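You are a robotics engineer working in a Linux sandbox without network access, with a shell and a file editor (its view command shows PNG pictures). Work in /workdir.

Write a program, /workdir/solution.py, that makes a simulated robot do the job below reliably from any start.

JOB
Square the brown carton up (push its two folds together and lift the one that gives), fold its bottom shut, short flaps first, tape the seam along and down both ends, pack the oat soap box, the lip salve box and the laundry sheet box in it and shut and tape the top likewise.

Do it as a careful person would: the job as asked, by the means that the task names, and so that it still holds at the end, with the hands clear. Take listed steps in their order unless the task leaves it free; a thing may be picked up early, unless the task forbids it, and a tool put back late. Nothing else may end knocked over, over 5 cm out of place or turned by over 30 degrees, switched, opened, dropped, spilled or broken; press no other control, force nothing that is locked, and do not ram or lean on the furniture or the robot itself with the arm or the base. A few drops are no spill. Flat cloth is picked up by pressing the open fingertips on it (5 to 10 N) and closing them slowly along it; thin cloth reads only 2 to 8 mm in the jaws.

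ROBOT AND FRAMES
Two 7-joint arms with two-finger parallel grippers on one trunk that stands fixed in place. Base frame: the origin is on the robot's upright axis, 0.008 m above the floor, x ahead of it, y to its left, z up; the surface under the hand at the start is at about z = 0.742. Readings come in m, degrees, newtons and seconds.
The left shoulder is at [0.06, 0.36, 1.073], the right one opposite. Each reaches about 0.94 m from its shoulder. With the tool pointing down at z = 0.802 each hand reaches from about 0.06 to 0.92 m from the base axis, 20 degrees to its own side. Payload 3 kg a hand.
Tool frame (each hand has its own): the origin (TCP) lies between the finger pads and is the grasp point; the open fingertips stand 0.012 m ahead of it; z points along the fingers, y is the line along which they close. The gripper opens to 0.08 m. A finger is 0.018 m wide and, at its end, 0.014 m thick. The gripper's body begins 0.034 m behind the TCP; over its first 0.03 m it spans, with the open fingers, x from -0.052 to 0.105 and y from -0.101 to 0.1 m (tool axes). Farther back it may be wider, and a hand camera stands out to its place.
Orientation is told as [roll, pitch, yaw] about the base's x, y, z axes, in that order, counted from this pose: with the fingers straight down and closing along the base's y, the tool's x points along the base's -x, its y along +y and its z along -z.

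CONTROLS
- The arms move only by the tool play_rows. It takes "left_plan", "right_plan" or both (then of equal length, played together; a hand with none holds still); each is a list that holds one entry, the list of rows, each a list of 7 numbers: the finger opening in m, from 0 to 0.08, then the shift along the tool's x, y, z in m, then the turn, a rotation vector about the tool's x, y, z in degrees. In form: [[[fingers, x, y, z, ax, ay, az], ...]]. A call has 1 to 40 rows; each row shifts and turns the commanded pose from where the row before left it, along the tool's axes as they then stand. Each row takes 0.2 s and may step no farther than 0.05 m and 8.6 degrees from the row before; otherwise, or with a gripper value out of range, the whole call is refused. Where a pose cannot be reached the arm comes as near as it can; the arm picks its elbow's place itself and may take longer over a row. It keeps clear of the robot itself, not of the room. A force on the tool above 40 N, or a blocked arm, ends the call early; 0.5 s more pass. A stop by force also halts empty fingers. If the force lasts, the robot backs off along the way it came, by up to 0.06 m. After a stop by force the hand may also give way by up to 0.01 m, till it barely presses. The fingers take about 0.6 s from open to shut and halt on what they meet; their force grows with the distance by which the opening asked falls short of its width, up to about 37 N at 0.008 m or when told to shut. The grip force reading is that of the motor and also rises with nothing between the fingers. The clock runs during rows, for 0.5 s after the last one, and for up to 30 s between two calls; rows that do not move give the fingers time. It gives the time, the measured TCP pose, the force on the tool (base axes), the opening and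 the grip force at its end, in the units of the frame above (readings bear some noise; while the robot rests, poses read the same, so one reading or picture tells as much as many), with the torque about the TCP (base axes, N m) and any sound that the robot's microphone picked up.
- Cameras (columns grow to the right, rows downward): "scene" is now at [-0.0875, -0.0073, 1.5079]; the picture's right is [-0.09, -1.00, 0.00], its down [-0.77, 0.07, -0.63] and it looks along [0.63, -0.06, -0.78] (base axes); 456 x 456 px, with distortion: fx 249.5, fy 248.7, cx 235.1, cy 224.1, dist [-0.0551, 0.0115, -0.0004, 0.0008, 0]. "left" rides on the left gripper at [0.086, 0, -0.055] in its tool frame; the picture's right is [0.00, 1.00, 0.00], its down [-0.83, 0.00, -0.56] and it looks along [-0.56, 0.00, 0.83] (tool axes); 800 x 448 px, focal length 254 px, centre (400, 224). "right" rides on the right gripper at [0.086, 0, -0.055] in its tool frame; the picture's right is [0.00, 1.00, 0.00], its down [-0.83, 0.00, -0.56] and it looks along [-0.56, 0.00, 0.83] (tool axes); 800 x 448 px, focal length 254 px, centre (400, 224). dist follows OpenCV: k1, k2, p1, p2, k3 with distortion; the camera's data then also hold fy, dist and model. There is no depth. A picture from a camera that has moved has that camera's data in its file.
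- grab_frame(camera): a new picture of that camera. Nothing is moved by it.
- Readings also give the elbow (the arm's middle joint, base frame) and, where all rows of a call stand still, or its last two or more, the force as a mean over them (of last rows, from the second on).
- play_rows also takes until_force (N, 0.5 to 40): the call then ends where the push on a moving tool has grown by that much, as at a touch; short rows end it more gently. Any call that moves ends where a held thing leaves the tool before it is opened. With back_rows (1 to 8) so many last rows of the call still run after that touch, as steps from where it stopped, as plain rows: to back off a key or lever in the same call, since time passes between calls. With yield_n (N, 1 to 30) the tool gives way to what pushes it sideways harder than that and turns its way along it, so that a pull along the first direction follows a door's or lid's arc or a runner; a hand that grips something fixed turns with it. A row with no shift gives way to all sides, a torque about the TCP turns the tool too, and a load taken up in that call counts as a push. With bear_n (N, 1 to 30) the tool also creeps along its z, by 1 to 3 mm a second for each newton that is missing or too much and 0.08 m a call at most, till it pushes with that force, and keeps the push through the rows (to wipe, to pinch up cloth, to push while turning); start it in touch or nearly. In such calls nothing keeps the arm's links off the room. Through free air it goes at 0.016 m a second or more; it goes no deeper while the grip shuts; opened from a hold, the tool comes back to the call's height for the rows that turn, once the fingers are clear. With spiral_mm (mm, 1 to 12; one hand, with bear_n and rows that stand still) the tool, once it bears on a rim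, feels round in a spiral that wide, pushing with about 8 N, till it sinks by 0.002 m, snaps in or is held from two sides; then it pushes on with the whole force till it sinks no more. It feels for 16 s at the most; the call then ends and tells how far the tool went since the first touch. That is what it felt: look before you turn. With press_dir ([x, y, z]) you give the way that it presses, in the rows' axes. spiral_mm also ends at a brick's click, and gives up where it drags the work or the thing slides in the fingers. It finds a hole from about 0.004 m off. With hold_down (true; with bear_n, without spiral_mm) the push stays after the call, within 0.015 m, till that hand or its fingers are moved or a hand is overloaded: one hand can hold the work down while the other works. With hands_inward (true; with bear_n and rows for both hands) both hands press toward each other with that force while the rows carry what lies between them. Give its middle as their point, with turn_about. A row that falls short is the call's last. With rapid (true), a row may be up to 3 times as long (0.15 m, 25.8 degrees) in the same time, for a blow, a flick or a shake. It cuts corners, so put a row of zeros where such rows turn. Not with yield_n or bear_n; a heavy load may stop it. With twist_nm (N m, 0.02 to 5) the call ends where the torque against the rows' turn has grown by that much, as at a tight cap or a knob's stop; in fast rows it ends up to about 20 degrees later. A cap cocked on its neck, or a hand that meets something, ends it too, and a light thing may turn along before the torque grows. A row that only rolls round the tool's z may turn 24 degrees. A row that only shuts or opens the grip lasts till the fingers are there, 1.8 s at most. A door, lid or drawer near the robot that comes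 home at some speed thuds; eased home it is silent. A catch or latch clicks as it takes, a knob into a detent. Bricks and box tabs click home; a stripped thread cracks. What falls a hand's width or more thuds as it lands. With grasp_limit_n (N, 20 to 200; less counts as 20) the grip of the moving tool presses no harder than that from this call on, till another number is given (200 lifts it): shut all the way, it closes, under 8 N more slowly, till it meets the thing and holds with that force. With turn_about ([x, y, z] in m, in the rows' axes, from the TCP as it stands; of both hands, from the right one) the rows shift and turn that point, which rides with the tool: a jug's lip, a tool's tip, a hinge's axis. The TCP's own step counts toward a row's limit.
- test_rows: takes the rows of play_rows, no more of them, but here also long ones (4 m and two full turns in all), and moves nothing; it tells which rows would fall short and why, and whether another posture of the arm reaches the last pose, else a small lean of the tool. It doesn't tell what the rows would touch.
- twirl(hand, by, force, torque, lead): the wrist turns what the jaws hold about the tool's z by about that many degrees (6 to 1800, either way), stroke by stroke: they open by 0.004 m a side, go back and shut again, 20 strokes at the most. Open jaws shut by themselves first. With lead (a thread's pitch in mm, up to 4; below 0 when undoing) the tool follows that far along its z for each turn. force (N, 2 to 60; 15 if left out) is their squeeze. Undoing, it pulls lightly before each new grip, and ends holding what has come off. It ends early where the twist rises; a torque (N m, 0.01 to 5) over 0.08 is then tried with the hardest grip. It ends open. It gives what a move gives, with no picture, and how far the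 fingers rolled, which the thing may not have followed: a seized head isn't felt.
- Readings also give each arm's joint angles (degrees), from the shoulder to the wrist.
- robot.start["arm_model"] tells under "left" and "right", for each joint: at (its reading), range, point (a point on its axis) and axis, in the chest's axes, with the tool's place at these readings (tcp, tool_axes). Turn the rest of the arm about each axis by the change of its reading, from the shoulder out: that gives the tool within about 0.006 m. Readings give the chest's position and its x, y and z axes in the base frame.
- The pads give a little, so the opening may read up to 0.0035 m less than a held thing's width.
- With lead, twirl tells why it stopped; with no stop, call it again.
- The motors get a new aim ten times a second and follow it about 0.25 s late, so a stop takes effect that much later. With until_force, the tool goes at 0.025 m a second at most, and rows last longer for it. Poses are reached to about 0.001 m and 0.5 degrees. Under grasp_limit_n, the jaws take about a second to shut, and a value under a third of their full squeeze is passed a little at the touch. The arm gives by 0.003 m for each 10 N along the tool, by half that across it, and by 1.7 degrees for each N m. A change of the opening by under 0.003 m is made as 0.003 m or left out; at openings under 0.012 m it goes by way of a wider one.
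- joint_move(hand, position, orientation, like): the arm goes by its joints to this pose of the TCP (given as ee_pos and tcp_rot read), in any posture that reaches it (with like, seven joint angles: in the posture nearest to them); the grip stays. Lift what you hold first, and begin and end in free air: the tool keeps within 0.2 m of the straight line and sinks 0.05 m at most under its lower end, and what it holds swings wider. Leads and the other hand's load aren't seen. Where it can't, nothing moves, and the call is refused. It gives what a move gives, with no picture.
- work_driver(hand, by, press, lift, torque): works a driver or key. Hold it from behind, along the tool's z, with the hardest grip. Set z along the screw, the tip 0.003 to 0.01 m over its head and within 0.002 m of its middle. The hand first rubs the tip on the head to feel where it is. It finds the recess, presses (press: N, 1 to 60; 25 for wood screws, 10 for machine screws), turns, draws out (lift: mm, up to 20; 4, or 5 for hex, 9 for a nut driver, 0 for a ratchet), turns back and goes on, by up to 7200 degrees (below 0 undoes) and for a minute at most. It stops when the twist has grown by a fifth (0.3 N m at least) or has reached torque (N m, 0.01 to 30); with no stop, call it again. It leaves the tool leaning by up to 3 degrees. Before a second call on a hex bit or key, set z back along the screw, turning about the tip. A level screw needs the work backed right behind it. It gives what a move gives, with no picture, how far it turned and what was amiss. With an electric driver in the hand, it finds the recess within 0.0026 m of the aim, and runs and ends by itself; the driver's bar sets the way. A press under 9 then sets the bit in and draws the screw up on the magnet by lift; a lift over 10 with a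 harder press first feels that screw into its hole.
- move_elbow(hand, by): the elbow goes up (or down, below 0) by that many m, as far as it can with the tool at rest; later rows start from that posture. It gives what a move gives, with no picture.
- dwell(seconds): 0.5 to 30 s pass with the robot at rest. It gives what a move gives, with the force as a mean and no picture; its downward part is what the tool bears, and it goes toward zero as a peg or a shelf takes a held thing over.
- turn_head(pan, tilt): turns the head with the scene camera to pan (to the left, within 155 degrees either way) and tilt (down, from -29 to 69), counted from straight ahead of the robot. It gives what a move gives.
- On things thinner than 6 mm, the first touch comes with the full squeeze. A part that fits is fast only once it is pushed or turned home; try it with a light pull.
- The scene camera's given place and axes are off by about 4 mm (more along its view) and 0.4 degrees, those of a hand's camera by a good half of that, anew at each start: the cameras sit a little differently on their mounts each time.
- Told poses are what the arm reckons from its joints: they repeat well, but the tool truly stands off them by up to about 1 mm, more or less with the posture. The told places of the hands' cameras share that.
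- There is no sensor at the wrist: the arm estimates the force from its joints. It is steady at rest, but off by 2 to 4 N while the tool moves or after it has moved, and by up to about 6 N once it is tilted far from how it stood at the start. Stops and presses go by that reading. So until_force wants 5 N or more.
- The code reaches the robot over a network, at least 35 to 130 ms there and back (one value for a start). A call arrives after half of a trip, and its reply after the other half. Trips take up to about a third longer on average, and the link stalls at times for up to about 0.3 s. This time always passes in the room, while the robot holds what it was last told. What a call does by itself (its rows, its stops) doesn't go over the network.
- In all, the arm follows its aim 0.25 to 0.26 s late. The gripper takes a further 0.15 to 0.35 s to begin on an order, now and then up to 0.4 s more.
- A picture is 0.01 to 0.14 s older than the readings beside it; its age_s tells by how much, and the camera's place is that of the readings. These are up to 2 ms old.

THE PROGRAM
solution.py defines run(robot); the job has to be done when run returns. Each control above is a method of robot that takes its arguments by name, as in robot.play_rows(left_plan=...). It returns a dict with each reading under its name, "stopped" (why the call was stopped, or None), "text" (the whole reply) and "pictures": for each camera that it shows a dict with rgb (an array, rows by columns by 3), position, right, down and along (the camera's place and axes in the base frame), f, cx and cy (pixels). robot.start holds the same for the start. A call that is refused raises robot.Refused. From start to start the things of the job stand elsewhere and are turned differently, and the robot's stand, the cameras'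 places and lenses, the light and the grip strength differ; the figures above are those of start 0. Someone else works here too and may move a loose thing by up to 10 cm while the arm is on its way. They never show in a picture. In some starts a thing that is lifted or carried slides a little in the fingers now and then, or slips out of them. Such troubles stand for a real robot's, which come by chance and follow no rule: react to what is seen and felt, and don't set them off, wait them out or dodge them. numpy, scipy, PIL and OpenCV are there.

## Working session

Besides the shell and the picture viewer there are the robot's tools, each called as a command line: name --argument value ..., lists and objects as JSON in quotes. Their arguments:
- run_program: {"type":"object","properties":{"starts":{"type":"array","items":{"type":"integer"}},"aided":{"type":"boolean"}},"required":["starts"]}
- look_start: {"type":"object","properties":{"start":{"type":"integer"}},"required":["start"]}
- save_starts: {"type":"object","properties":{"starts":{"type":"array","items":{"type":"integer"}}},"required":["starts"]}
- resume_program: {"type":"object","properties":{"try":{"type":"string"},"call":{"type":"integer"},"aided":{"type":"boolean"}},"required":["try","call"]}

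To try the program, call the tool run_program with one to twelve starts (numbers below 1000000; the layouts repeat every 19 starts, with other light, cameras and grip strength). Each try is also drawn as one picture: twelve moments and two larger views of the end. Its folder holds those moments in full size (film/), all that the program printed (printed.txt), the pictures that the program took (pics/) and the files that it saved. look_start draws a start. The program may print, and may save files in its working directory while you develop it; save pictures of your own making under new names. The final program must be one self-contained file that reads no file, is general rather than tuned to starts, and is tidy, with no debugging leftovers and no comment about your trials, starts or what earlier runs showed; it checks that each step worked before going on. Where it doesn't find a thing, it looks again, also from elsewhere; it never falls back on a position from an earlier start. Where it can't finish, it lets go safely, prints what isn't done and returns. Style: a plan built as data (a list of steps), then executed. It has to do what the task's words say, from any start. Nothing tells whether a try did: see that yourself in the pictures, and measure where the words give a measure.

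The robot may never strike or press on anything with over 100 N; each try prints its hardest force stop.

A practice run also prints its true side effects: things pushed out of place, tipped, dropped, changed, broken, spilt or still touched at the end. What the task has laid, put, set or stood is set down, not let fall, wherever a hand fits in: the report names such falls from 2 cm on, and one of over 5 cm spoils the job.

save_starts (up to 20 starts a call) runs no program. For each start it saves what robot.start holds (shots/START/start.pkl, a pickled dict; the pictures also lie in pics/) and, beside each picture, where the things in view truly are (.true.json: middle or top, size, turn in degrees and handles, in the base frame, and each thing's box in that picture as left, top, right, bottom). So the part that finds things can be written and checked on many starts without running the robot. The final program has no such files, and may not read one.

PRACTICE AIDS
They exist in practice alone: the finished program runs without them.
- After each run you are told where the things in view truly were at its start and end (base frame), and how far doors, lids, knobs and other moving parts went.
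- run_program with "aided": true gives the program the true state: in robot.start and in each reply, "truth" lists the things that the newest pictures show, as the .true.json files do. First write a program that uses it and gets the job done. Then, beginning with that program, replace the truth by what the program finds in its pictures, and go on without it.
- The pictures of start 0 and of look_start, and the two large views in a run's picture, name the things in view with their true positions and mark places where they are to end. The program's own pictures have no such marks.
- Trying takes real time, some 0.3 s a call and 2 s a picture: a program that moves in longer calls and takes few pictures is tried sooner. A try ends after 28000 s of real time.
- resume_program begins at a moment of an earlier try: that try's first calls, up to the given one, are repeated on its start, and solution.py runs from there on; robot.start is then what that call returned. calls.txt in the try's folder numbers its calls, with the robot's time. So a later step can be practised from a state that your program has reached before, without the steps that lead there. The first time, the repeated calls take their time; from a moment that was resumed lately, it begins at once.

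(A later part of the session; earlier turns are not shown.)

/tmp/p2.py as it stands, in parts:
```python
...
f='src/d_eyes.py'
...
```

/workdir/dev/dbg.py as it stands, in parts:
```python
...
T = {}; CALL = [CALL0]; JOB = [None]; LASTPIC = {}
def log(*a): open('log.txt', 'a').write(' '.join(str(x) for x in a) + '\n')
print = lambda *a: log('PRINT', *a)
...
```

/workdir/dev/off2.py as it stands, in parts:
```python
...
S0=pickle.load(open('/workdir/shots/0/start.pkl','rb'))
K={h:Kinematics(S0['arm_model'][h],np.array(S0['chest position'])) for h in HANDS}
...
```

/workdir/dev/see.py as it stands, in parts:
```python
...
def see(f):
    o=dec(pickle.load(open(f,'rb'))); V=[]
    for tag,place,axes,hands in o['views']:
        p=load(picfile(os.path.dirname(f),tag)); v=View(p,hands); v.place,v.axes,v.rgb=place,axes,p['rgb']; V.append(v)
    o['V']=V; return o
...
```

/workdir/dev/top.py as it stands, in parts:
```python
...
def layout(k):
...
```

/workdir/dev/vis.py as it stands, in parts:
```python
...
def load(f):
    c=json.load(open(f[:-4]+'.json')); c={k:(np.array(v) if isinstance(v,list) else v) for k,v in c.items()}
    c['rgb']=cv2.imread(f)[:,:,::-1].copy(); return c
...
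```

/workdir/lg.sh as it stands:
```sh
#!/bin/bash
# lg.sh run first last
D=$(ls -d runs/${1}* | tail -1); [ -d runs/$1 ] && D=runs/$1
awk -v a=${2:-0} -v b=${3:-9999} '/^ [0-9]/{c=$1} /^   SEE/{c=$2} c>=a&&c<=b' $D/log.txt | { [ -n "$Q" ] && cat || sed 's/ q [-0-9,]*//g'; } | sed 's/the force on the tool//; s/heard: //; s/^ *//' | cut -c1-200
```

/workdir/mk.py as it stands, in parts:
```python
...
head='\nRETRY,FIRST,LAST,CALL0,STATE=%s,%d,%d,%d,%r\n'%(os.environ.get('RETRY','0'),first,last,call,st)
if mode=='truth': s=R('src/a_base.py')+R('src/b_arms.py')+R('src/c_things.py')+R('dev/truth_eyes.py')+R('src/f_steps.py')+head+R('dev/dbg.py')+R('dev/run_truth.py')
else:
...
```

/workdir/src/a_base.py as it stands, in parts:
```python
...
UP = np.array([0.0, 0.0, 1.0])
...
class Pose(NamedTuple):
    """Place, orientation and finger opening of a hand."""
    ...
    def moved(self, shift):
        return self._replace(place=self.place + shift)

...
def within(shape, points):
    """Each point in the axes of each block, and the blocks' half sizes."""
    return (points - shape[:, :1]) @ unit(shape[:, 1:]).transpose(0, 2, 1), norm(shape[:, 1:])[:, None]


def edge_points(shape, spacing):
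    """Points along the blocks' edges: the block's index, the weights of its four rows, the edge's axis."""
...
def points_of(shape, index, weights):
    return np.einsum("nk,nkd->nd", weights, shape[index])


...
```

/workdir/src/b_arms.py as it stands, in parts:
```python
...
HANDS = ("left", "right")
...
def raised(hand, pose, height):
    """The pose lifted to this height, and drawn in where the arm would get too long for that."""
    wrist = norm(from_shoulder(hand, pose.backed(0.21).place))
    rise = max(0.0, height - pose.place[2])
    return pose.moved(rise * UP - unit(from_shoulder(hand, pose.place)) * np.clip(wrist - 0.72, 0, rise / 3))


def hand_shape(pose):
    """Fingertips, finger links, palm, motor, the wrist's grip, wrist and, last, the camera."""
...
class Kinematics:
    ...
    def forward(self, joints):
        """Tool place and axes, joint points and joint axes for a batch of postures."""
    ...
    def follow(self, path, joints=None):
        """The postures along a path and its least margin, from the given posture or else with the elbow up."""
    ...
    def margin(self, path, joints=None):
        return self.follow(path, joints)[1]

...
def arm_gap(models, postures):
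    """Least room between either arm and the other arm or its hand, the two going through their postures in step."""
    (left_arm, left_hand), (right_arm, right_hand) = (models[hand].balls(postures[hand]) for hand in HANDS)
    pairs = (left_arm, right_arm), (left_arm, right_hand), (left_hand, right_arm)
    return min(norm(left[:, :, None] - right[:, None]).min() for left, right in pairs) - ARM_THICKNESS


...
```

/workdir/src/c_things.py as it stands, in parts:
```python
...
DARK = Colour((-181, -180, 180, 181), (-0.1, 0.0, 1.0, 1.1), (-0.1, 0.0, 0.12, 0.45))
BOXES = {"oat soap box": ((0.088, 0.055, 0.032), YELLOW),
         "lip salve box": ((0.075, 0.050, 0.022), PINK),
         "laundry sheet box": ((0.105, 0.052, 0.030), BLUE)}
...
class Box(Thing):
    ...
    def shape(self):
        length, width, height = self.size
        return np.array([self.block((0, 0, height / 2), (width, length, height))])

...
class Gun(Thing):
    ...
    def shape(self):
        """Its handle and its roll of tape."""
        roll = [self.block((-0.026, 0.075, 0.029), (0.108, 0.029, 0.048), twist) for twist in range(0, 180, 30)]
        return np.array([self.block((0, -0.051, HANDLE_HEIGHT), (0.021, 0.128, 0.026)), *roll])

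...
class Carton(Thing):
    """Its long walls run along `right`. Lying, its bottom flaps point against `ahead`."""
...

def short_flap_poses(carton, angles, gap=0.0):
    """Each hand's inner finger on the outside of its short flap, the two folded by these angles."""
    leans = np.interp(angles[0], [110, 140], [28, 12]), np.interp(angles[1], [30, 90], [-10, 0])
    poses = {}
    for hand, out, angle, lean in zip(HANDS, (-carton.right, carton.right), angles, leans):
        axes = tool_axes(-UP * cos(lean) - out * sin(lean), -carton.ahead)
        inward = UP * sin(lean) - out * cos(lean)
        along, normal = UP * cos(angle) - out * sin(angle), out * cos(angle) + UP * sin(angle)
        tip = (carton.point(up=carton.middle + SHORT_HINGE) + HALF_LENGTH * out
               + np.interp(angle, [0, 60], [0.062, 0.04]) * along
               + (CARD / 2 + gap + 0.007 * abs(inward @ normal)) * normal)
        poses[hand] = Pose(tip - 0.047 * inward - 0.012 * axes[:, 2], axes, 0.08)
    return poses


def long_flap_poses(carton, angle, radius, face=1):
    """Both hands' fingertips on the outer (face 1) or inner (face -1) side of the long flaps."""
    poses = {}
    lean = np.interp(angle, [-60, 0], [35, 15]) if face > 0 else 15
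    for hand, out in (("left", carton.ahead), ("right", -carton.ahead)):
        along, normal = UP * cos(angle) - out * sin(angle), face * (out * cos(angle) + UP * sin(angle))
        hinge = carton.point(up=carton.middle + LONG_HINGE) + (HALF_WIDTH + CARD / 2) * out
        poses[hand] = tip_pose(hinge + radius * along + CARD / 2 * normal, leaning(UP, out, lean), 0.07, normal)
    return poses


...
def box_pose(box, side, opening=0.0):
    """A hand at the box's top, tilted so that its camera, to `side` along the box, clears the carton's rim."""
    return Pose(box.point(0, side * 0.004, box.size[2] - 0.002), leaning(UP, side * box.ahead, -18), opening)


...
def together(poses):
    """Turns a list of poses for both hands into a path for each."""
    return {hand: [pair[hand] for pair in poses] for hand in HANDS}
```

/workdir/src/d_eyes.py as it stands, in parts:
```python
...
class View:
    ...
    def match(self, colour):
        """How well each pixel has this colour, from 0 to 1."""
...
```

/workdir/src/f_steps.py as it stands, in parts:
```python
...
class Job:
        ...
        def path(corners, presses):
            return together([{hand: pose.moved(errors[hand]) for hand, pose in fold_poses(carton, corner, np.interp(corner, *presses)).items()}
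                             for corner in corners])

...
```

View /workdir/m.png

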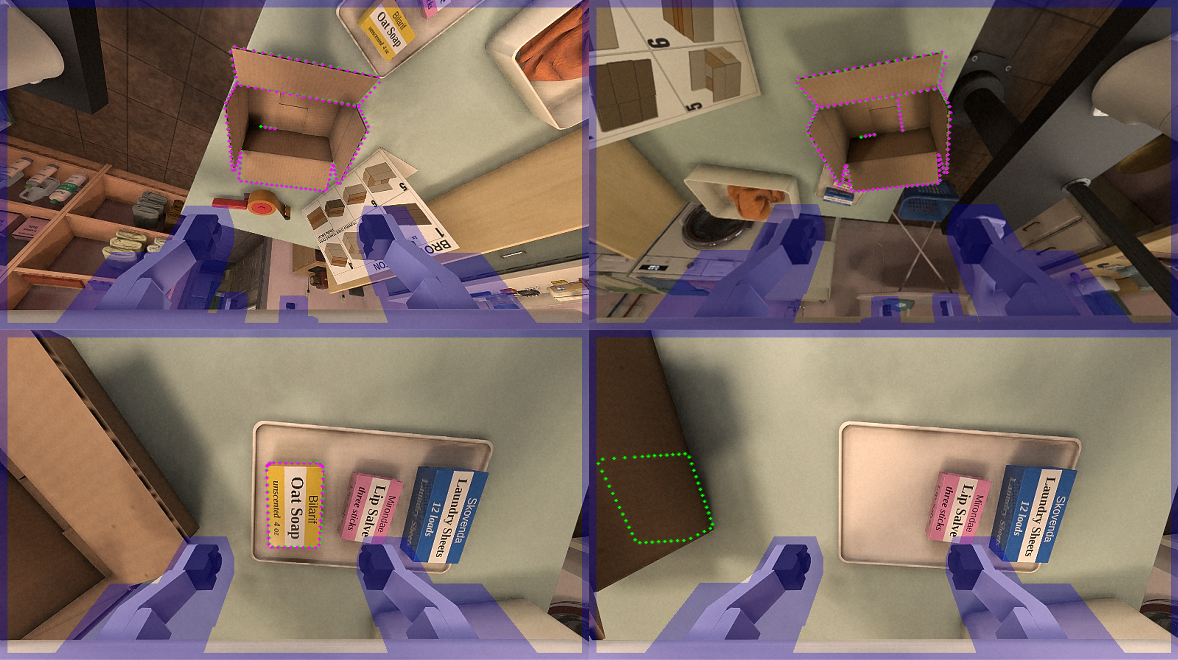

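```bash
cd /workdir && cat dev/off2.py | head -30; cat > dev/e36.py <<'E'
exec(open('/workdir/dev/see.py').read())
c=Carton(np.array([.606,-.198,.751]),109.7,'upright',90,(0,0,-59,-60))
b=Box(np.array([.670,.023,.755]),-10,*BOXES['oat soap box'])
sh=c.shape(); pts=points_of(sh,*edge_points(sh,0.005)[:2])
for up in (0,0.02,0.04,0.06,0.08,0.1,0.14):
    h=hand_shape(box_pose(b,-1,0.055).moved(up*UP)); loc,half=within(h,pts)
    print(up,np.round((np.abs(loc)-half).max(-1).min(1)*1000))
E
OMP_NUM_THREADS=1 python3 dev/e36.py; grep -n "246\|247\|248" runs/046_start47/calls.txt | head; python3 -c "
import glob,os
d='runs/046_start47'
P=sorted(glob.glob(d+'/pics/*.png'),key=lambda p:int(os.path.basename(p).split('_')[0])); C=[int(l.split()[0]) for l in open(d+'/calls.txt') if 'grab_frame' in l]
m=dict(zip(C[::-1],P[::-1])); print([m[k] for k in (246,247,248)])"
```

```text
import pickle,sys,time,glob
sys.path.insert(0,'/workdir/dev')
for f in sorted(glob.glob('/workdir/src/[a-e]*.py')): exec(compile(open(f).read(),f,'exec'))
S0=pickle.load(open('/workdir/shots/0/start.pkl','rb'))
K={h:Kinematics(S0['arm_model'][h],np.array(S0['chest position'])) for h in HANDS}
np.set_printoptions(precision=3,suppress=True,linewidth=200)
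0 [ 63.  84.  42.  80. -19.  41.  38.   5.  32.]
0.02 [ 49.  78.  29.  80. -24.  38.  35.  20.  35.]
0.04 [ 37.  78.  15.  80. -24.  35.  43.  39.  37.]
0.06 [ 23.  78.   3.  80. -14.  31.  62.  58.  39.]
0.08 [10. 78. -8. 80.  5. 28. 78. 62. 42.]
0.1 [ 9. 78.  4. 80.  6. 37. 78. 62. 48.]
0.14 [16. 78. 42. 80. 18. 75. 93. 88. 80.]
246:246 526.9 s grab_frame
247:247 527.0 s grab_frame
248:248 527.0 s grab_frame
['runs/046_start47/pics/287_scene.png', 'runs/046_start47/pics/288_left.png', 'runs/046_start47/pics/289_right.png']
```

```bash
cd /workdir && grep -n "STEP 14" -A14 runs/046_start45/log.txt | head -24 | cut -c1-330; grep -n "STEP 14" -A9 runs/046_start46/log.txt | head -10 | cut -c1-330; grep -h "CHOSE" runs/046_start4[56]/log.txt
```

```text
336:STEP 14 fold the top's short flaps call 323 t675
337-NOTE refused 323 joint_move right it found no way there; nothing moved
338- 324 t680 | r 788,-158,1021 F 1,0,-2 w80.1 q 8,36,11,78,-9,58,-77
339-NOTE refused 324 joint_move left it found no way there; nothing moved
340- 325 t682 | l 542,-73,1130 F -2,1,-1 w79.9 q 39,9,2,101,1,58,-38 left hand out of reach, approached as far as the arm can: row 5 (row 5: the arm would meet the other arm; short by 0.007 m and 7.0 degrees)
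341-TROUBLE 14 #325 fold_short_flaps approach_carton travel travel swing carry the left hand could not reach its pose
342-PRINT Could not fold the top's short flaps: the left hand could not reach its pose
343- 329 t683 | l 542,-73,1130 F -2,1,-1 w79.9 q 39,9,2,101,1,58,-38 | r 788,-159,1021 F 1,0,-3 w80.1 q 8,35,11,78,-9,58,-77
344- 330 t684 | l 538,-68,1160 F 0,1,-2 w79.9 q 39,7,3,99,1,62,-38 | r 784,-159,1050 F 1,-0,-3 w80.1 q 8,33,11,77,-9,60,-77
345- 331 t687 | r 440,-500,1111 F 1,-1,-2 w80.1 q -29,-27,8,140,4,67,-23
346- 332 t689 | l 440,270,1111 F -0,1,-0 w79.9 q -2,-30,13,142,7,68,7
347- 333 t692 | r 643,-309,1141 F 0,0,-0 w80.1 q -9,5,11,102,11,75,-101
348- 334 t694 | l 552,-59,1141 F -2,-0,-2 w79.9 q 35,9,4,100,4,61,-22
349-   SEE 336 carton r0.25 true (619,-177,751) 97.1 upr c92.0 f0,-2,-58,-59 err 1,0,-0/-0.2 c-0 f0,2,0,-1 q0.66,0.85
350:STEP 14 fold the top's short flaps call 336 t694
351- 337 t698 | r 789,-158,1021 F 1,-0,-4 w80.1 q 17,35,-1,78,-1,57,-81
352-NOTE refused 337 joint_move left it found no way there; nothing moved
353- 338 t700 | l 552,-60,1140 F -0,-1,-2 w79.9 q 35,9,4,100,4,61,-22 left hand out of reach, approached as far as the arm can: row 2 (row 2: the arm would meet the other arm; short by 0.007 m and 6.0 degrees)
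354-TROUBLE 14 #338 fold_short_flaps approach_carton travel travel swing carry the left hand could not reach its pose
355-PRINT Could not fold the top's short flaps: the left hand could not reach its pose
356- 342 t701 | l 552,-60,1141 F -0,-1,-2 w79.9 q 35,9,4,100,4,60,-22 | r 789,-159,1021 F 1,0,-4 w80.1 q 17,35,-1,78,-1,57,-81
357- 343 t702 | l 549,-55,1170 F -2,0,-3 w79.9 q 35,8,5,97,4,64,-22 | r 783,-159,1050 F -0,2,-1 w80.1 q 17,33,-1,78,-1,60,-80
358- 344 t705 | r 440,-500,1110 F 1,-1,-4 w80.1 q -29,-27,8,140,4,67,-23
359- 345 t707 | l 440,270,1110 F -1,-1,-2 w79.9 q -1,-30,13,142,7,68,7
302:STEP 14 fold the top's short flaps call 287 t639
303-NOTE refused 287 joint_move right it found no way there; nothing moved
304- 288 t647 | r 782,-117,1020 F -1,0,-1 w79.9 q -21,56,65,73,-53,71,-68
305-NOTE refused 288 joint_move left it found no way there; nothing moved
306- 289 t648 | l 570,-53,1141 F -1,0,-2 w79.7 q 33,11,5,97,4,61,-24 left hand out of reach, approached as far as the arm can: row 2 (row 2: the arm would meet the other arm; short by 0.007 m and 6.0 degrees)
307-TROUBLE 14 #289 fold_short_flaps approach_carton travel travel swing carry the left hand could not reach its pose
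308-PRINT Could not fold the top's short flaps: the left hand could not reach its pose
309- 293 t649 | l 570,-52,1141 F -1,0,-2 w79.7 q 33,11,5,97,4,61,-24 | r 782,-117,1020 F -1,0,-1 w79.9 q -21,56,65,73,-53,71,-68
310- 294 t650 | l 566,-48,1170 F -1,-2,-2 w79.7 q 33,9,5,95,4,65,-24 | r 778,-119,1051 F 0,-2,1 w79.9 q -22,54,66,72,-52,74,-68
311- 295 t654 | r 440,-500,1111 F 1,-0,0 w79.9 q -30,-27,8,140,4,67,-24
   CHOSE ['(609,-231,751) 11.2 lyi c2.0 f0,0,0,0', '(610,-206,751) 5.2 lyi c2.0 f0,0,0,0'] m21#6 1s
   CHOSE (659,-129,751) 60.0 inv c90.0 f0,0,0,0 m10#5 12s
   CHOSE [] m9#3 4s
   CHOSE [] m11#3 4s
   CHOSE [0.0, 100.0, 0.0] m15#10 1s
   CHOSE [] m15#6 0s
   CHOSE [-0.12, 80.0, 0.0] m17#5 3s
   CHOSE [-0.04, 110.0, 0.12] m10#12 13s
   CHOSE ['(677,-112,750) 11.8 lyi c2.0 f0,0,0,0', '(677,-112,750) 11.8 lyi c2.0 f0,0,0,0'] m30#4 0s
   CHOSE (658,-13,750) 60.0 inv c90.0 f0,0,0,0 m16#10 11s
   CHOSE [] m16#8 0s
   CHOSE [] m17#8 0s
   CHOSE [0.0, 80.0, 0.0] m16#9 0s
   CHOSE [-0.08, 80.0, -0.04] m17#3 1s
   CHOSE [-0.04, 110.0, 0.0] m9#0 24s
   CHOSE [] m8#11 13s
```

```bash
cd /workdir && cat dev/e28.py two.sh dev/lay.py; cat > dev/e36.py <<'E'
exec(open('/workdir/dev/see.py').read())
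for l,r in (((39,9,2,101,1,58,-38),(8,35,11,78,-9,58,-77)),((35,9,4,100,4,61,-22),(17,35,-1,78,-1,57,-81)),((33,11,5,97,4,61,-24),(-21,56,65,73,-53,71,-68))):
    P={'left':np.radians([l]),'right':np.radians([r])}
    print(arm_gap(K,P),[K[h].forward(P[h])[2][0,[3,5]] for h in HANDS])
c=Carton(np.array([.619,-.177,.751]),97.1,'upright',90,(0,0,-59,-60))
g=short_flap_poses(c,(0,0),0.02)
for H in (0,0.2,0.24,0.27):
    P={h:K[h].follow([g[h],raised(h,g[h],.751+H)])[0][-1:] for h in HANDS}; print(H,arm_gap(K,P),[K[h].forward(P[h])[2][0,[3,5]].ravel() for h in HANDS],[np.degrees(P[h]).round() for h in HANDS])
E
OMP_NUM_THREADS=1 python3 dev/e36.py
```

```text
for f in ('off2','tr','draw','top'): exec(open('dev/%s.py'%f).read())
def room_of(o,boxes=True): return Room(K,o['edge'],[o['tray'].shape(),o['gun'].shape(),o['gun'].nose()]+[o[n].shape() for n in BOXES if boxes])
_choose=choose; INFO=['']
def choose(options,margins,favour=0):
    t0=time.time(); o=_choose(options,margins,favour); t=time.time()-t0; v=list(margins(o)); INFO[0]='m%.0f#%d %.0fs'%(min(v),np.argmin(v),t); return o
D=lambda c:'%.2f,%.2f,%d'%(*c.foot[:2],c.heading)
if __name__=='__main__':
  for k in map(int,sys.argv[1:]):
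    o=layout(k); R=room_of(o); s='%2d'%k; c=o['carton']
    g=plan_drag(R,c); g=g[-1] if g else c; s+=' drag %s %s'%('-' if g is c else '%s %d'%(((g.middle_point()-c.middle_point())[:2]*100).round(),g.heading-c.heading),INFO[0])
    c=plan_spot(R,replace(g,corner=90)); s+=' | spot %s %s'%(D(c),INFO[0])
    for nm,ch in (('tape',[taping]),('roll',[rolling]),('fill',[filling,folding]),('tape',[taping])):
        if nm=='fill': c=replace(c,stance='upright')
        sl=plan_slide(R,c,ch)
        if sl: c=slide_way(c,*sl,25)[-1]
        s+=' | %s %s %s'%(nm,D(c) if sl else '-',INFO[0])
    print(s,flush=True)
export OMP_NUM_THREADS=1; (python3 $1 0 1 2 3 4 5 6 7 8 9 > /tmp/a.txt 2>&1 &  python3 $1 10 11 12 13 14 15 16 17 18 > /tmp/b.txt 2>&1; wait); cat /tmp/a.txt /tmp/b.txt
import json
def truth(k):
    T={}
    for c in ('left','right','scene'):
        d=json.load(open(f'/workdir/shots/{k}/pics/000_{c}.true.json'))
        for t in d['things']: T[t['name']]=t
    return T
def lay(k):
    T=truth(k); c=np.array(T['brown carton']['centre']); y=T['brown carton']['yaw']; c[2]=T['brown carton']['foot_top_z'][0]
    u=np.array([np.cos(np.radians(y)),np.sin(np.radians(y)),0]); return T,c,u,np.cross(Z,u)
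0.006927031650870233 [array([[0.16 , 0.275, 1.372],
       [0.454, 0.02 , 1.318]]), array([[ 0.303, -0.31 ,  1.285],
       [ 0.67 , -0.189,  1.215]])]
0.010412855028008303 [array([[0.164, 0.28 , 1.372],
       [0.467, 0.035, 1.325]]), array([[ 0.298, -0.289,  1.284],
       [ 0.669, -0.182,  1.21 ]])]
0.0329193172450839 [array([[0.174, 0.277, 1.367],
       [0.482, 0.037, 1.327]]), array([[ 0.35 , -0.391,  1.221],
       [ 0.685, -0.187,  1.207]])]
0 0.026156577217530147 [array([ 0.187,  0.167,  1.304,  0.342, -0.124,  1.091]), array([ 0.323, -0.278,  1.249,  0.681, -0.182,  1.121])] [array([[  54.,   30.,    6.,  105.,  -45.,   43., -170.]]), array([[ 18.,  43.,  -3.,  78.,   1.,  49., -82.]])]
0.2 -0.009473543113507954 [array([ 0.175,  0.183,  1.322,  0.336, -0.124,  1.138]), array([ 0.315, -0.28 ,  1.261,  0.675, -0.184,  1.14 ])] [array([[  54.,   26.,    7.,  105.,  -42.,   46., -174.]]), array([[ 18.,  40.,  -4.,  80.,   1.,  50., -82.]])]
0.24 -0.02568360996509475 [array([ 0.167,  0.195,  1.334,  0.332, -0.124,  1.176]), array([ 0.303, -0.285,  1.279,  0.669, -0.186,  1.18 ])] [array([[  54.,   22.,    8.,  104.,  -39.,   50., -177.]]), array([[ 18.,  36.,  -3.,  80.,   0.,  53., -81.]])]
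0.27 -0.04153055255322946 [array([ 0.16 ,  0.203,  1.341,  0.328, -0.125,  1.204]), array([ 0.298, -0.287,  1.285,  0.669, -0.186,  1.21 ])] [array([[  54.,   20.,    8.,  102.,  -37.,   53., -180.]]), array([[ 18.,  35.,  -3.,  78.,   0.,  57., -82.]])]
```

```bash
cd /workdir && cat > dev/e36.py <<'E'
exec(open('/workdir/dev/see.py').read())
out=[]
for d in sorted(glob.glob('runs/04[0-9]*')+glob.glob('runs/03[5-9]*')):
    try: L=open(d+'/log.txt').read().split('\n')
    except: continue
    q={}; st=0
    for l in L:
        if l.startswith('STEP'): st=l.split()[1]
        if re.match(r' \d+ t',l):
            for h,j in re.findall(r'\| ([lr]) \S+ F \S+ w\S+ q (\S+)',l): q[{'l':'left','r':'right'}[h]]=np.radians([eval(j)])
            if len(q)==2:
                g=arm_gap(K,q)
                if g<0.035 or 'meet' in l: out.append((round(g*1000),d[5:],st,l.split()[0],'MEET' if 'meet' in l else ''))
for o in sorted(out): print(*o,end=' | ')
print()
for k in range(19):
    o=layout(k); e=o['edge']; print(k,'edge',(e.foot[:2]).round(2),round(e.heading),'gun',o['gun'].foot[:2].round(2),round(o['gun'].heading),'boxes',[(*o[n].foot[:2].round(2).tolist(),round(o[n].heading)) for n in BOXES])
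E
sed -i "1s/.*/exec(open('\/workdir\/dev\/see.py').read()); exec(open('dev\/top.py').read().split('if __name__')[0])/" dev/e36.py; grep -n "def layout" dev/*.py; OMP_NUM_THREADS=1 python3 dev/e36.py
```

```text
dev/top.py:2:def layout(k):
1 037_start2 10 85  | 3 041_start2 10 85  | 3 046_start45 14 343  | 3 046_start45 14 351 MEET | 3 046_start45 14 355  | 4 046_start45 14 364 MEET | 4 046_start45 14 368  | 6 046_start47 6 92  | 7 046_start45 14 329  | 7 046_start45 14 356  | 7 046_start45 14 369  | 8 042_start11 5 57  | 8 046_start45 14 325 MEET | 8 046_start45 14 342  | 8 046_start45 14 350  | 10 046_start45 14 330  | 10 046_start45 14 337  | 10 046_start45 14 338 MEET | 11 037_start2 10 86  | 13 042_start11 5 49  | 13 045_start42 10 348  | 14 045_start38 10 385  | 15 045_start38 10 357  | 15 045_start38 10 371  | 15 046_start45 14 324  | 15 046_start45 14 363  | 16 042_start11 5 63 MEET | 16 045_start40 10 325  | 17 042_start11 5 44 MEET | 17 045_start38 10 358  | 17 045_start38 10 359  | 17 045_start38 10 360  | 17 045_start38 10 361  | 17 045_start38 10 362  | 17 045_start38 10 365  | 17 045_start40 10 335 MEET | 18 045_start42 10 362  | 19 041_start2 10 86  | 19 041_start2 10 87  | 19 041_start2 10 88  | 19 041_start2 11 212  | 19 042_start11 5 48  | 19 045_start40 10 311  | 19 045_start42 10 376  | 20 042_start11 5 67 MEET | 21 045_start40 10 339  | 21 045_start40 10 353  | 22 045_start40 10 326  | 22 045_start40 10 327  | 22 045_start40 10 328  | 22 045_start40 10 329  | 22 045_start40 10 330  | 22 045_start40 10 333  | 22 045_start42 10 334  | 22 045_start42 10 349  | 22 045_start42 10 350  | 22 045_start42 10 351  | 22 045_start42 10 352  | 22 045_start42 10 353  | 22 045_start42 10 356  | 23 045_start38 10 343  | 23 045_start38 10 353 MEET | 23 045_start38 10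 381 MEET | 23 045_start40 6 104  | 23 045_start40 6 105  | 23 045_start40 6 106  | 23 045_start40 7 109  | 23 045_start40 7 110  | 24 036_start1 9 81  | 24 036_start1 9 82  | 24 037_start2 10 87  | 24 041_start2 10 89  | 24 041_start2 10 90  | 24 041_start2 10 91  | 24 041_start2 10 92  | 24 045_start38 10 344  | 24 045_start38 10 345  | 24 045_start38 10 346  | 24 045_start38 10 347  | 24 045_start38 10 348  | 24 045_start38 10 351  | 24 045_start42 10 335  | 24 045_start42 10 336  | 24 045_start42 10 337  | 24 045_start42 10 338  | 24 045_start42 10 339  | 24 045_start42 10 342  | 24 046_start47 6 99  | 24 046_start49 6 88  | 25 045_start38 10 372  | 25 045_start38 10 373  | 25 045_start38 10 374  | 25 045_start38 10 375  | 25 045_start38 10 376  | 25 045_start38 10 379  | 26 042_start11 5 61  | 26 043_start11 6 122  | 26 043_start11 6 123  | 26 043_start11 6 124  | 26 043_start11 7 127  | 26 043_start11 7 128  | 26 045_start38 10 367 MEET | 26 045_start42 10 377  | 26 045_start42 10 378  | 26 045_start42 10 379  | 26 046_start46 14 328 MEET | 26 046_start46 14 332  | 27 045_start42 10 344 MEET | 27 045_start42 10 372 MEET | 27 046_start49 14 295  | 27 046_start49 14 296  | 28 042_start11 5 60  | 28 046_start46 14 315 MEET | 28 046_start46 14 319  | 29 041_start2 10 93  | 29 041_start2 10 94  | 29 043_start11 6 119  | 29 043_start11 6 120  | 29 045_start42 10 363  | 29 045_start42 10 364  | 29 045_start42 10 365  | 29 045_start42 10 366  | 29 045_start42 10 367  | 29 045_start42 10 370  | 30 037_start2 10 88  | 30 045_start40 10 312  | 30 045_start40 10 313  | 30 045_start40 10 314  | 30 045_start40 10 315  | 30 045_start40 10 316  | 30 045_start40 10 319  | 30 045_start42 10 358 MEET | 30 046_start46 14 314  | 30 046_start47 7 109  | 30 046_start49 6 85  | 30 046_start49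 6 86  | 31 041_start2 10 95  | 31 041_start2 10 96  | 31 045_start40 10 340  | 31 045_start40 10 341  | 31 045_start40 10 342  | 31 045_start40 10 343  | 31 045_start40 10 344  | 31 045_start40 10 347  | 31 045_start40 10 349 MEET | 31 046_start47 6 100  | 31 046_start49 14 292  | 31 046_start49 14 293  | 32 045_start40 10 354  | 32 045_start40 10 355  | 32 045_start40 10 356  | 32 046_start46 14 327  | 33 045_start38 10 386  | 33 045_start38 10 387  | 33 045_start38 10 388  | 33 045_start40 10 321 MEET | 33 046_start46 14 288  | 33 046_start46 14 289 MEET | 33 046_start46 14 293  | 34 046_start46 14 301  | 35 037_start2 19 205  | 35 037_start2 19 206  | 35 046_start46 14 302 MEET | 35 046_start46 14 306  | 48 042_start11 5 96 MEET | 119 045_start42 10 330 MEET | 132 045_start40 10 307 MEET | 167 045_start38 10 339 MEET | 169 042_start13 7 118 MEET | 170 042_start13 7 110 MEET | 172 042_start13 7 115 MEET | 172 042_start13 7 116 MEET | 460 042_start5 4 35 MEET | 462 042_start5 4 50 MEET | 464 042_start5 4 65 MEET | 465 042_start5 4 80 MEET | 503 042_start13 7 123 MEET | 519 042_start13 7 128 MEET | 522 042_start13 7 133 MEET | 
0 edge [ 0.45 -0.15] 6 gun [ 0.72 -0.6 ] 2 boxes [(0.56, 0.26, -156), (0.59, 0.18, -165), (0.62, 0.1, -158)]
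1 edge [ 0.42 -0.15] 6 gun [ 0.64 -0.48] -10 boxes [(0.62, 0.21, 71), (0.54, 0.25, 62), (0.47, 0.28, 69)]
2 edge [ 0.36 -0.15] -5 gun [ 0.56 -0.66] 9 boxes [(0.54, 0.17, -148), (0.57, 0.09, -157), (0.61, 0.02, -150)]
3 edge [ 0.51 -0.15] 6 gun [ 0.71 -0.54] -3 boxes [(0.72, 0.18, 25), (0.68, 0.25, 16), (0.66, 0.33, 23)]
4 edge [ 0.4  -0.15] 0 gun [ 0.66 -0.61] -6 boxes [(0.52, 0.23, -86), (0.6, 0.23, -95), (0.68, 0.23, -88)]
5 edge [ 0.37 -0.15] 2 gun [ 0.55 -0.45] -13 boxes [(0.61, 0.21, 47), (0.55, 0.27, 38), (0.5, 0.33, 45)]
6 edge [ 0.4  -0.15] 6 gun [ 0.72 -0.54] 35 boxes [(0.48, 0.36, -131), (0.54, 0.3, -140), (0.6, 0.24, -133)]
7 edge [ 0.48 -0.15] 1 gun [ 0.68 -0.61] 3 boxes [(0.64, 0.07, -11), (0.67, 0.15, -20), (0.69, 0.23, -13)]
8 edge [ 0.49 -0.15] -4 gun [ 0.63 -0.57] -10 boxes [(0.79, 0.17, 74), (0.71, 0.2, 65), (0.63, 0.23, 72)]
9 edge [ 0.46 -0.15] -1 gun [ 0.64 -0.65] 21 boxes [(0.67, 0.02, -10), (0.69, 0.1, -19), (0.71, 0.18, -12)]
10 edge [ 0.52 -0.15] 5 gun [ 0.73 -0.47] -9 boxes [(0.72, 0.23, 91), (0.64, 0.23, 82), (0.56, 0.24, 89)]
11 edge [ 0.54 -0.15] 3 gun [ 0.73 -0.58] -5 boxes [(0.66, 0.11, -55), (0.73, 0.15, -64), (0.8, 0.19, -57)]
12 edge [ 0.47 -0.15] 7 gun [ 0.67 -0.41] 7 boxes [(0.52, 0.43, -168), (0.53, 0.34, -177), (0.54, 0.26, -170)]
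13 edge [ 0.5  -0.15] -7 gun [ 0.6  -0.68] -14 boxes [(0.79, -0.03, 61), (0.72, 0.02, 52), (0.66, 0.06, 59)]
14 edge [ 0.4  -0.15] 4 gun [ 0.59 -0.47] -12 boxes [(0.64, 0.22, 59), (0.57, 0.27, 50), (0.51, 0.32, 57)]
15 edge [ 0.52 -0.15] 2 gun [ 0.81 -0.58] -7 boxes [(0.61, 0.09, -75), (0.69, 0.11, -84), (0.77, 0.12, -77)]
16 edge [ 0.45 -0.15] -6 gun [ 0.66 -0.7 ] 2 boxes [(0.65, -0.08, 14), (0.63, 0.0, 5), (0.62, 0.08, 12)]
17 edge [ 0.39 -0.15] 0 gun [ 0.61 -0.64] 17 boxes [(0.64, 0.2, -175), (0.64, 0.12, 176), (0.64, 0.04, -177)]
18 edge [ 0.38 -0.15] 4 gun [ 0.64 -0.54] -3 boxes [(0.5, 0.21, -131), (0.56, 0.15, -140), (0.62, 0.09, -133)]
```

```bash
cd /workdir && cp -r src src_046 && cat ed.py && cat > dev/e36.py <<'E'
exec(open('/workdir/dev/off2.py').read())
print(S0['arm_model']['left']['range'],S0['arm_model']['right']['range'])
src=open('src/c_things.py').read(); a=src.index('def short_flap_poses'); f=src[a:src.index('def long_flap_poses')]
for l0 in (28,5):
  exec(f.replace('[110, 140], [28, 12]','[0,60,110,140],[%d,28,28,12]'%l0))
  print('lean',l0)
  for x in (0.55,0.63,0.68):
    for hd in (50,70,90,110):
      s=''
      for y in (-0.25,-0.2,-0.15,-0.1,-0.05,0):
        c=Carton(np.array([x,y,.751]),hd,'upright')
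        g=short_flap_poses(c,(0,0),0.02)
        mv=together([{h:raised(h,g[h],1.02) for h in HANDS},g]+[short_flap_poses(c,(a,a)) for a in (60,110,147)])
        R={h:K[h].follow(mv[h]) for h in HANDS}
        s+=' | %3d %3d g%3d %3d'%(R['left'][1],R['right'][1],1000*arm_gap(K,{h:R[h][0][:1] for h in HANDS}),1000*arm_gap(K,{h:R[h][0][1:] for h in HANDS}))
      print(x,'%3d'%hd,s)
E
OMP_NUM_THREADS=1 python3 dev/e36.py
```

```text
def sub(f,a,b,n=1):
    f='/workdir/'+f; s=open(f).read(); assert s.count(a)>=1,('missing',a[:60]); assert n==0 or s.count(a)==n,('count',s.count(a),a[:60]); open(f,'w').write(s.replace(a,b))
def between(f,a,b,new):
    f='/workdir/'+f; s=open(f).read(); i=s.index(a); j=s.index(b,i+1) if b else len(s); open(f,'w').write(s[:i]+new+s[j:])
[[-164.0, 164.0], [-99.0, 99.0], [-164.0, 164.0], [6.0, 174.0], [-164.0, 164.0], [-33.0, 179.0], [-209.0, 119.0]] [[-164.0, 164.0], [-99.0, 99.0], [-164.0, 164.0], [6.0, 174.0], [-164.0, 164.0], [-33.0, 179.0], [-209.0, 119.0]]
lean 28
0.55  50  | -17  45 g134  83 |  17  46 g144  85 | -42  47 g148  88 | -34  45 g152  92 |   6  43 g154  94 |   3  40 g158  63
0.55  70  |   3  44 g 73  61 |   3  43 g100  62 |   2  42 g113  65 |   0  39 g117  69 |  -2  36 g120  74 |   0  33 g 78  80
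0.55  90  |  20  42 g  0  65 |  21  40 g  2  59 |  21  38 g 15  54 |  20  35 g 33  50 |  19  31 g 54  48 |  18  29 g 81  47
0.55 110  |  26  42 g  2  70 |  34  39 g  0  60 |  37  36 g-12  51 |  36  33 g-35  42 |  36  29 g-44  33 |  35  25 g-13  18
0.63  50  |  20  36 g118  72 |  19  35 g125  80 |  23  34 g133  86 |  22  32 g141  89 |  18  29 g148  92 |  14  28 g150  62
0.63  70  |  -2  31 g 45  47 |  -6  29 g 71  48 | -24  29 g 97  51 | -44  27 g 99  56 | -45  24 g104  61 | -27  18 g 62 -23
0.63  90  |  13  29 g-46  32 |  13  28 g-26  31 |  13  25 g -2  29 |  13  21 g 20  32 |  11  15 g 46  32 |  10   3 g 63  29
0.63 110  |  14  29 g-38  33 |  26  27 g-31  24 |  30  23 g-16  17 |  29  18 g-33 -15 |  29   9 g-36 -55 |  28 -17 g-20 -38
0.68  50  |  28  29 g107  66 |  30  28 g115  74 |  33  27 g124  83 |  30  24 g133  88 |  26  21 g138  91 |  23  16 g143  83
0.68  70  |  -2  22 g 52  37 |  -5  20 g 76  39 | -29  18 g 77  42 | -73  13 g 79  46 | -88   4 g 50 -30 | -58 -17 g 69 -28
0.68  90  |   7  17 g-37 -22 |   9  14 g-26 -24 |   9   9 g -4 -18 |   8  -4 g 25   1 |   7 -24 g 40   1 |   5 -39 g 35   0
0.68 110  |  -4  17 g-41 -21 |  19  13 g-31 -38 |  25   4 g-43 -43 |  25 -15 g-68 -41 |  24 -33 g-40 -51 |  23 -52 g-23 -65
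lean 5
0.55  50  |  13  45 g106  83 |  14  46 g118  85 |  15  47 g124  87 |  19  45 g128  91 |  15  43 g132  94 |  11  40 g136  98
0.55  70  | -28  44 g 51  61 | -46  43 g 67  62 | -46  42 g 82  65 | -76  39 g 90  69 | -16  36 g 97  74 | -17  33 g105  80
0.55  90  |  10  42 g  9  47 |   7  40 g 12  47 |   3  38 g 19  50 |   0  35 g 28  50 | -12  31 g 39  48 | -23  29 g 47  47
0.55 110  |  26  42 g -2  54 |  29  39 g -9  43 |  26  36 g-17  34 |  23  33 g-21  25 |  20  29 g-18  17 |  17  25 g-24  11
0.63  50  |  22  36 g 94  72 |  24  35 g104  80 |  26  34 g114  86 |  25  32 g124  89 |  22  29 g127  92 |  20  28 g128  95
0.63  70  |   0  31 g 33  47 |   0  29 g 47  48 |  -6  29 g 63  51 | -10  27 g 72  55 | -11  24 g 76  61 |  -4  18 g 87  67
0.63  90  |   6  29 g-22  16 |   3  28 g-15  17 |   0  25 g-15  17 | -22  21 g -2  22 | -49  15 g 13  29 | -71   3 g 31  29
0.63 110  |  14  29 g-40  18 |  24  27 g-37   4 |  22  23 g-40  -9 |  19  18 g-48 -25 |  15   9 g-51 -40 |  11 -17 g-35 -34
0.68  50  |  26  29 g 86  66 |  28  28 g 96  74 |  31  27 g106  83 |  30  24 g112  88 |  27  21 g117  91 |  25  16 g122  94
0.68  70  |   2  22 g 18  37 |   3  20 g 36  39 |   4  18 g 55  42 |   3  13 g 62  46 |   4   4 g 69  51 |   6 -17 g 77  57
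0.68  90  |   3  17 g-30 -15 |   1  14 g-36  -7 |  -7   9 g-22  -3 | -23  -4 g -7   1 | -53 -24 g 14   1 | -68 -39 g 16   0
0.68 110  |  -4  17 g-45 -20 |  19  13 g-53 -39 |  19   4 g-47 -69 |  16 -15 g-62 -55 |  13 -33 g-72 -52 |   8 -52 g-57 -65
```

```bash
cd /workdir && grep -n "short_flap_poses" -A8 src_042/c_things.py | head -14; grep -n "def short_flap" -A10 dev/old_steps.py | head -14; cat > dev/e36.py <<'E'
exec(open('/workdir/dev/off2.py').read())
src=open('src/c_things.py').read(); a=src.index('def short_flap_poses'); f=src[a:src.index('def long_flap_poses')]
exec(f.replace('-carton.ahead)','np.cross(out, UP))'))
for x in (0.55,0.63,0.68):
    for hd in (50,60,70,80):
      s=''
      for y in (-0.35,-0.3,-0.25,-0.15,-0.05):
        c=Carton(np.array([x,y,.751]),hd,'upright')
        g=short_flap_poses(c,(0,0),0.02)
        mv=together([{h:raised(h,g[h],1.02) for h in HANDS},g]+[short_flap_poses(c,(a,a)) for a in (60,110,147)])
        R={h:K[h].follow(mv[h]) for h in HANDS}
        b=Box(c.foot,c.heading,(0,0,.03))
        s+=' | %3d %3d g%3d b%4d %4d'%(R['left'][1],R['right'][1],1000*arm_gap(K,{h:R[h][0] for h in HANDS}),*[K['left'].margin([box_pose(b,s_).moved(.22*UP),box_pose(b,s_)]) for s_ in (-1,1)])
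      print(x,'%3d'%hd,s)
print(g['left'].axes[:,0],g['right'].axes[:,0])
E
OMP_NUM_THREADS=1 python3 dev/e36.py
```

```text
186:def short_flap_poses(carton, angles, gap=0.0):
187-    """Each hand's inner finger on the outside of its short flap, the two folded by these angles."""
188-    leans = np.interp(angles[0], [110, 140], [28, 12]), np.interp(angles[1], [30, 90], [-10, 0])
189-    poses = {}
190-    for hand, out, angle, lean in zip(HANDS, (-carton.right, carton.right), angles, leans):
191-        axes = tool_axes(-UP * cos(lean) - out * sin(lean), -carton.ahead)
192-        inward = UP * sin(lean) - out * cos(lean)
193-        along, normal = UP * cos(angle) - out * sin(angle), out * cos(angle) + UP * sin(angle)
194-        tip = (carton.point(up=carton.middle + SHORT_HINGE) + HALF_LENGTH * out
0.55  50  |  35  45 g 70 b -49  -78 |  41  45 g 77 b -12  -40 |  35  45 g 83 b  15   -1 |  19  47 g 87 b  33   30 |   6  43 g 94 b  43   43
0.55  60  |  33  46 g 62 b -41  -86 |  40  46 g 64 b  -2  -49 |  40  46 g 68 b  19  -11 |  24  44 g 80 b  29   27 |   9  40 g 87 b  36   41
0.55  70  |  29  45 g 24 b -34  -93 |  37  45 g 47 b   6  -56 |  44  44 g 61 b  12  -20 |  29  42 g 65 b  20   25 |  14  36 g 74 b  27   39
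0.55  80  |  24  44 g  4 b -64 -103 |  34  44 g 10 b  -7  -65 |  41  43 g 25 b   4  -29 |  36  40 g 56 b  11   23 |  20  34 g 58 b  18   38
0.63  50  |  26  35 g 58 b -99 -116 |  34  36 g 64 b -65  -80 |  38  36 g 72 b -32  -45 |  28  34 g 86 b  18   16 |  18  29 g 92 b  31   33
0.63  60  |  24  33 g 47 b -89 -125 |  33  33 g 52 b -55  -90 |  40  33 g 56 b -23  -55 |  32  31 g 68 b  21   12 |  18  28 g 83 b  33   31
0.63  70  |  19  31 g -5 b -81 -130 |  30  31 g 16 b -46  -96 |  37  31 g 45 b -11  -63 |  37  29 g 51 b  21    5 |  23  24 g 61 b  29   29
0.63  80  |  12  30 g-45 b -82 -139 |  25  30 g-31 b -43 -104 |  34  29 g -9 b  -6  -71 |  43  27 g 41 b  13   -4 |  28  19 g 43 b  21   26
0.68  50  |  18  28 g 51 b-129 -144 |  28  29 g 58 b -98 -109 |  35  29 g 66 b -66  -75 |  33  27 g 83 b  -8   -7 |  26  21 g 91 b  21   25
0.68  60  |  14  25 g 39 b-122 -151 |  26  25 g 43 b -88 -117 |  34  25 g 48 b -58  -82 |  36  22 g 60 b   3  -18 |  25  14 g 76 b  24   22
0.68  70  |   7  22 g  1 b-112 -159 |  23  22 g 27 b -80 -124 |  32  22 g 37 b -48  -92 |  43  18 g 42 b  10  -28 |  29   4 g 51 b  27   19
0.68  80  | -11  21 g-39 b-108 -167 |  17  20 g-20 b -75 -132 |  28  19 g  0 b -41  -99 |  42  13 g 30 b  12  -37 |  34 -286 g-49 b  21   15
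[0.174 0.985 0.   ] [-0.174 -0.985  0.   ]
```

```bash
cd /workdir && cat > dev/e36.py <<'E'
exec(open('/workdir/dev/see.py').read())
for f in sorted(glob.glob('runs/04[56]*/see*_slip.pkl')):
    o=pickle.load(open(f,'rb')); h=Pose(*o['hand']); T=o['T']
    print(f[5:-9],T['_call'],((np.array(T['handles'][0])-h.place)@h.axes*1000).round(),((np.array(T['centre'])-h.place)@h.axes*1000).round(),end=' | ')
E
OMP_NUM_THREADS=1 python3 dev/e36.py; echo; ./lg.sh 046_start45 126 150; ./lg.sh 046_start48 160 185
```

```text
045_start38/see134 134 [57. -0.  1.] [-36.  17.   0.] | 045_start38/see229 229 [58.  0.  1.] [-35.  17.   1.] | 045_start39/see145 145 [56. -0.  2.] [-36.  17.   2.] | 045_start39/see228 228 [57. -0. -0.] [-36.  17.   0.] | 045_start40/see159 159 [55.  0.  0.] [-39.  18.   1.] | 045_start42/see126 126 [56. -0. -0.] [-38.  17.   0.] | 045_start42/see210 210 [55. -0.  1.] [-38.  18.   1.] | 045_start43/see147 147 [53.  0.  1.] [-39.  17.   1.] | 046_start44/see151 151 [57.  0.  3.] [-36.  17.   2.] | 046_start44/see367 367 [57. -1.  2.] [-37.  17.   2.] | 046_start45/see171 171 [56. -0.  0.] [-37.  17.   1.] | 046_start46/see132 132 [54. -0.  2.] [-38.  17.   1.] | 046_start47/see146 146 [57.  0.  0.] [-37.  17.   1.] | 046_start48/see131 131 [56.  1.  0.] [-39.  18.   0.] | 046_start48/see215 215 [56.  1.  0.] [-37.  18.   1.] | 046_start48/see424 424 [55.  0.  1.] [-38.  17.   0.] | 046_start49/see134 134 [55. -1.  1.] [-39.  17.   1.] | 046_start49/see341 341 [54. -0.  0.] [-39.  17.   1.] | 
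126 t286 | l 583,-142,944 F -0,3,13 w68.9 | r 678,-609,880 F 0,2,-0 w80.1
SEE 127 gun r0.16 true (677,-610,751) 3.0 err 1,1,-0/0.7 q0.75,0.95
128 t289 | l 583,-142,944 F 0,3,12 w68.9 | r 677,-610,780 F 0,3,1 w60.1
129 t291 | l 583,-142,944 F 0,4,13 w68.9 | r 677,-610,780 F 1,3,1 w22.0
130 t293 | l 583,-142,944 F -1,4,13 w68.9 | r 677,-610,880 F 1,2,-5 w22.0
131 t296 | l 583,-142,949 F -2,2,7 w70.0 | r 699,-494,1142 F 1,0,-0 w0.0 thud stopped in row 12 (right hand): the held thing left the tool; the commanded pose is now the measured one
TROUBLE 8 #131 tape lay_tape carry stopped in row 12 (right hand): the held thing left the tool; the commanded pose is now the measured one
PRINT Could not tape the bottom's seam along and down both ends: stopped in row 12 (right hand): the held thing left the tool; the commanded pose is now the measured one
135 t297 | l 583,-142,949 F -1,1,7 w70.0 | r 699,-494,1160 F 0,0,-1 w0.0
136 t299 | l 583,-142,994 F 0,1,-1 w70.0
137 t300 | l 560,-24,993 F 0,0,-4 w70.0
138 t302 | l 560,-24,1089 F -0,1,0 w70.0
139 t305 | l 440,270,1111 F -0,-1,-1 w70.0
140 t306 | l 440,271,1111 F -1,-1,-2 w80.1
141 t308 | l 440,271,1111 F -1,-1,-2 w80.1 | r 699,-494,1160 F 2,1,-0 w15.0
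142 t309 | l 439,270,1141 F -0,1,-1 w80.1 | r 701,-504,1188 F 1,0,-1 w15.0
143 t312 | r 440,-500,1110 F 1,2,-2 w15.0
144 t313 | r 440,-500,1111 F 1,2,-2 w79.6
145 t314 | l 440,270,1111 F -2,-1,-1 w80.1
146 t317 | r 680,-258,1196 F 0,-1,-0 w79.6
147 t319 | l 590,-11,1195 F -1,1,-3 w80.1
SEE 149 carton r0.25 true (657,-128,751) 100.2 inv c88.0 f89,89,53,53 err -0,0,-0/-0.0 c-0 f1,1,37,37 q0.79,0.83
SEE 149 carton r0.25 true (657,-128,751) 100.2 inv c88.0 f89,89,53,53 err -0,0,-0/-0.1 c-0 f-3,-3,0,-0 q0.82,0.93
STEP 8 tape the bottom's seam along and down both ends call 149 t319
CHOSE [] m15#6 0s
150 t324 | r 439,-500,1111 F 2,-1,-0 w79.6
160 t329 | l 672,67,952 F 1,-1,10 w80.1 | r 418,49,1021 F -4,4,-3 w22.1
161 t330 | l 672,67,952 F 1,-0,11 w80.1 | r 420,50,1022 F -5,2,-3 w22.1
162 t330 | l 672,66,952 F 1,-0,10 w80.1 | r 420,49,1021 F -5,3,-3 w22.1
163 t331 | l 672,66,952 F 2,-0,10 w80.1 | r 421,49,1021 F -5,4,-4 w22.1
164 t332 | l 672,66,952 F 2,-1,10 w80.1 | r 423,49,1021 F -5,3,-4 w22.6
165 t333 | l 672,66,952 F 2,-0,11 w80.1 | r 425,49,1021 F -5,3,-3 w22.6
166 t334 | l 672,66,952 F 2,-0,10 w80.1 | r 426,48,1021 F -5,3,-4 w22.9
167 t334 | l 672,66,952 F 2,-0,10 w80.1 | r 427,48,1021 F -5,3,-4 w22.9
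168 t335 | l 672,66,952 F 2,-1,10 w80.1 | r 430,48,1021 F -5,4,-4 w23.4
NOTE pressed 1,1,0
169 t336 | l 672,67,952 F 2,0,11 w80.1 | r 429,47,1034 F 0,2,-3 w22.4
170 t337 | l 672,67,952 F 2,-0,11 w80.1 | r 440,45,1041 F 1,2,-4 w22.1
171 t338 | l 672,67,952 F 2,-0,10 w80.1 | r 450,44,1048 F 0,2,-3 w22.1
172 t339 | l 672,67,952 F 2,0,11 w80.1 | r 461,42,1054 F -1,2,-3 w22.1
173 t340 | l 672,67,952 F 2,0,10 w80.1 | r 472,40,1059 F -3,0,-3 w22.1 snap
174 t341 | l 672,67,952 F 2,-0,10 w80.1 | r 423,48,1058 F 1,1,-3 w22.1
175 t343 | l 672,67,952 F 2,1,10 w80.1 | r 423,48,1170 F -2,2,-4 w22.1
176 t345 | l 670,67,995 F -1,2,-2 w80.1 the left forearm leant on something, up to 4 N
177 t346 | l 691,185,995 F 1,1,-0 w80.1
178 t347 | l 691,186,1092 F 0,-0,-2 w80.1
179 t350 | l 440,270,1121 F 0,1,-1 w80.1
180 t356 | r 727,-467,838 F -2,-0,-6 w22.1
181 t360 | r 728,-467,791 F -2,2,-1 w22.1
182 t361 | r 727,-467,789 F -1,2,-0 w60.1
183 t363 | l 440,270,1121 F 1,1,1 w80.1 | r 726,-467,1090 F -1,1,-0 w60.1
184 t365 | l 594,123,1206 F 0,1,-2 w80.1
185 t368 | r 683,-124,1206 F -1,0,-2 w60.1
```

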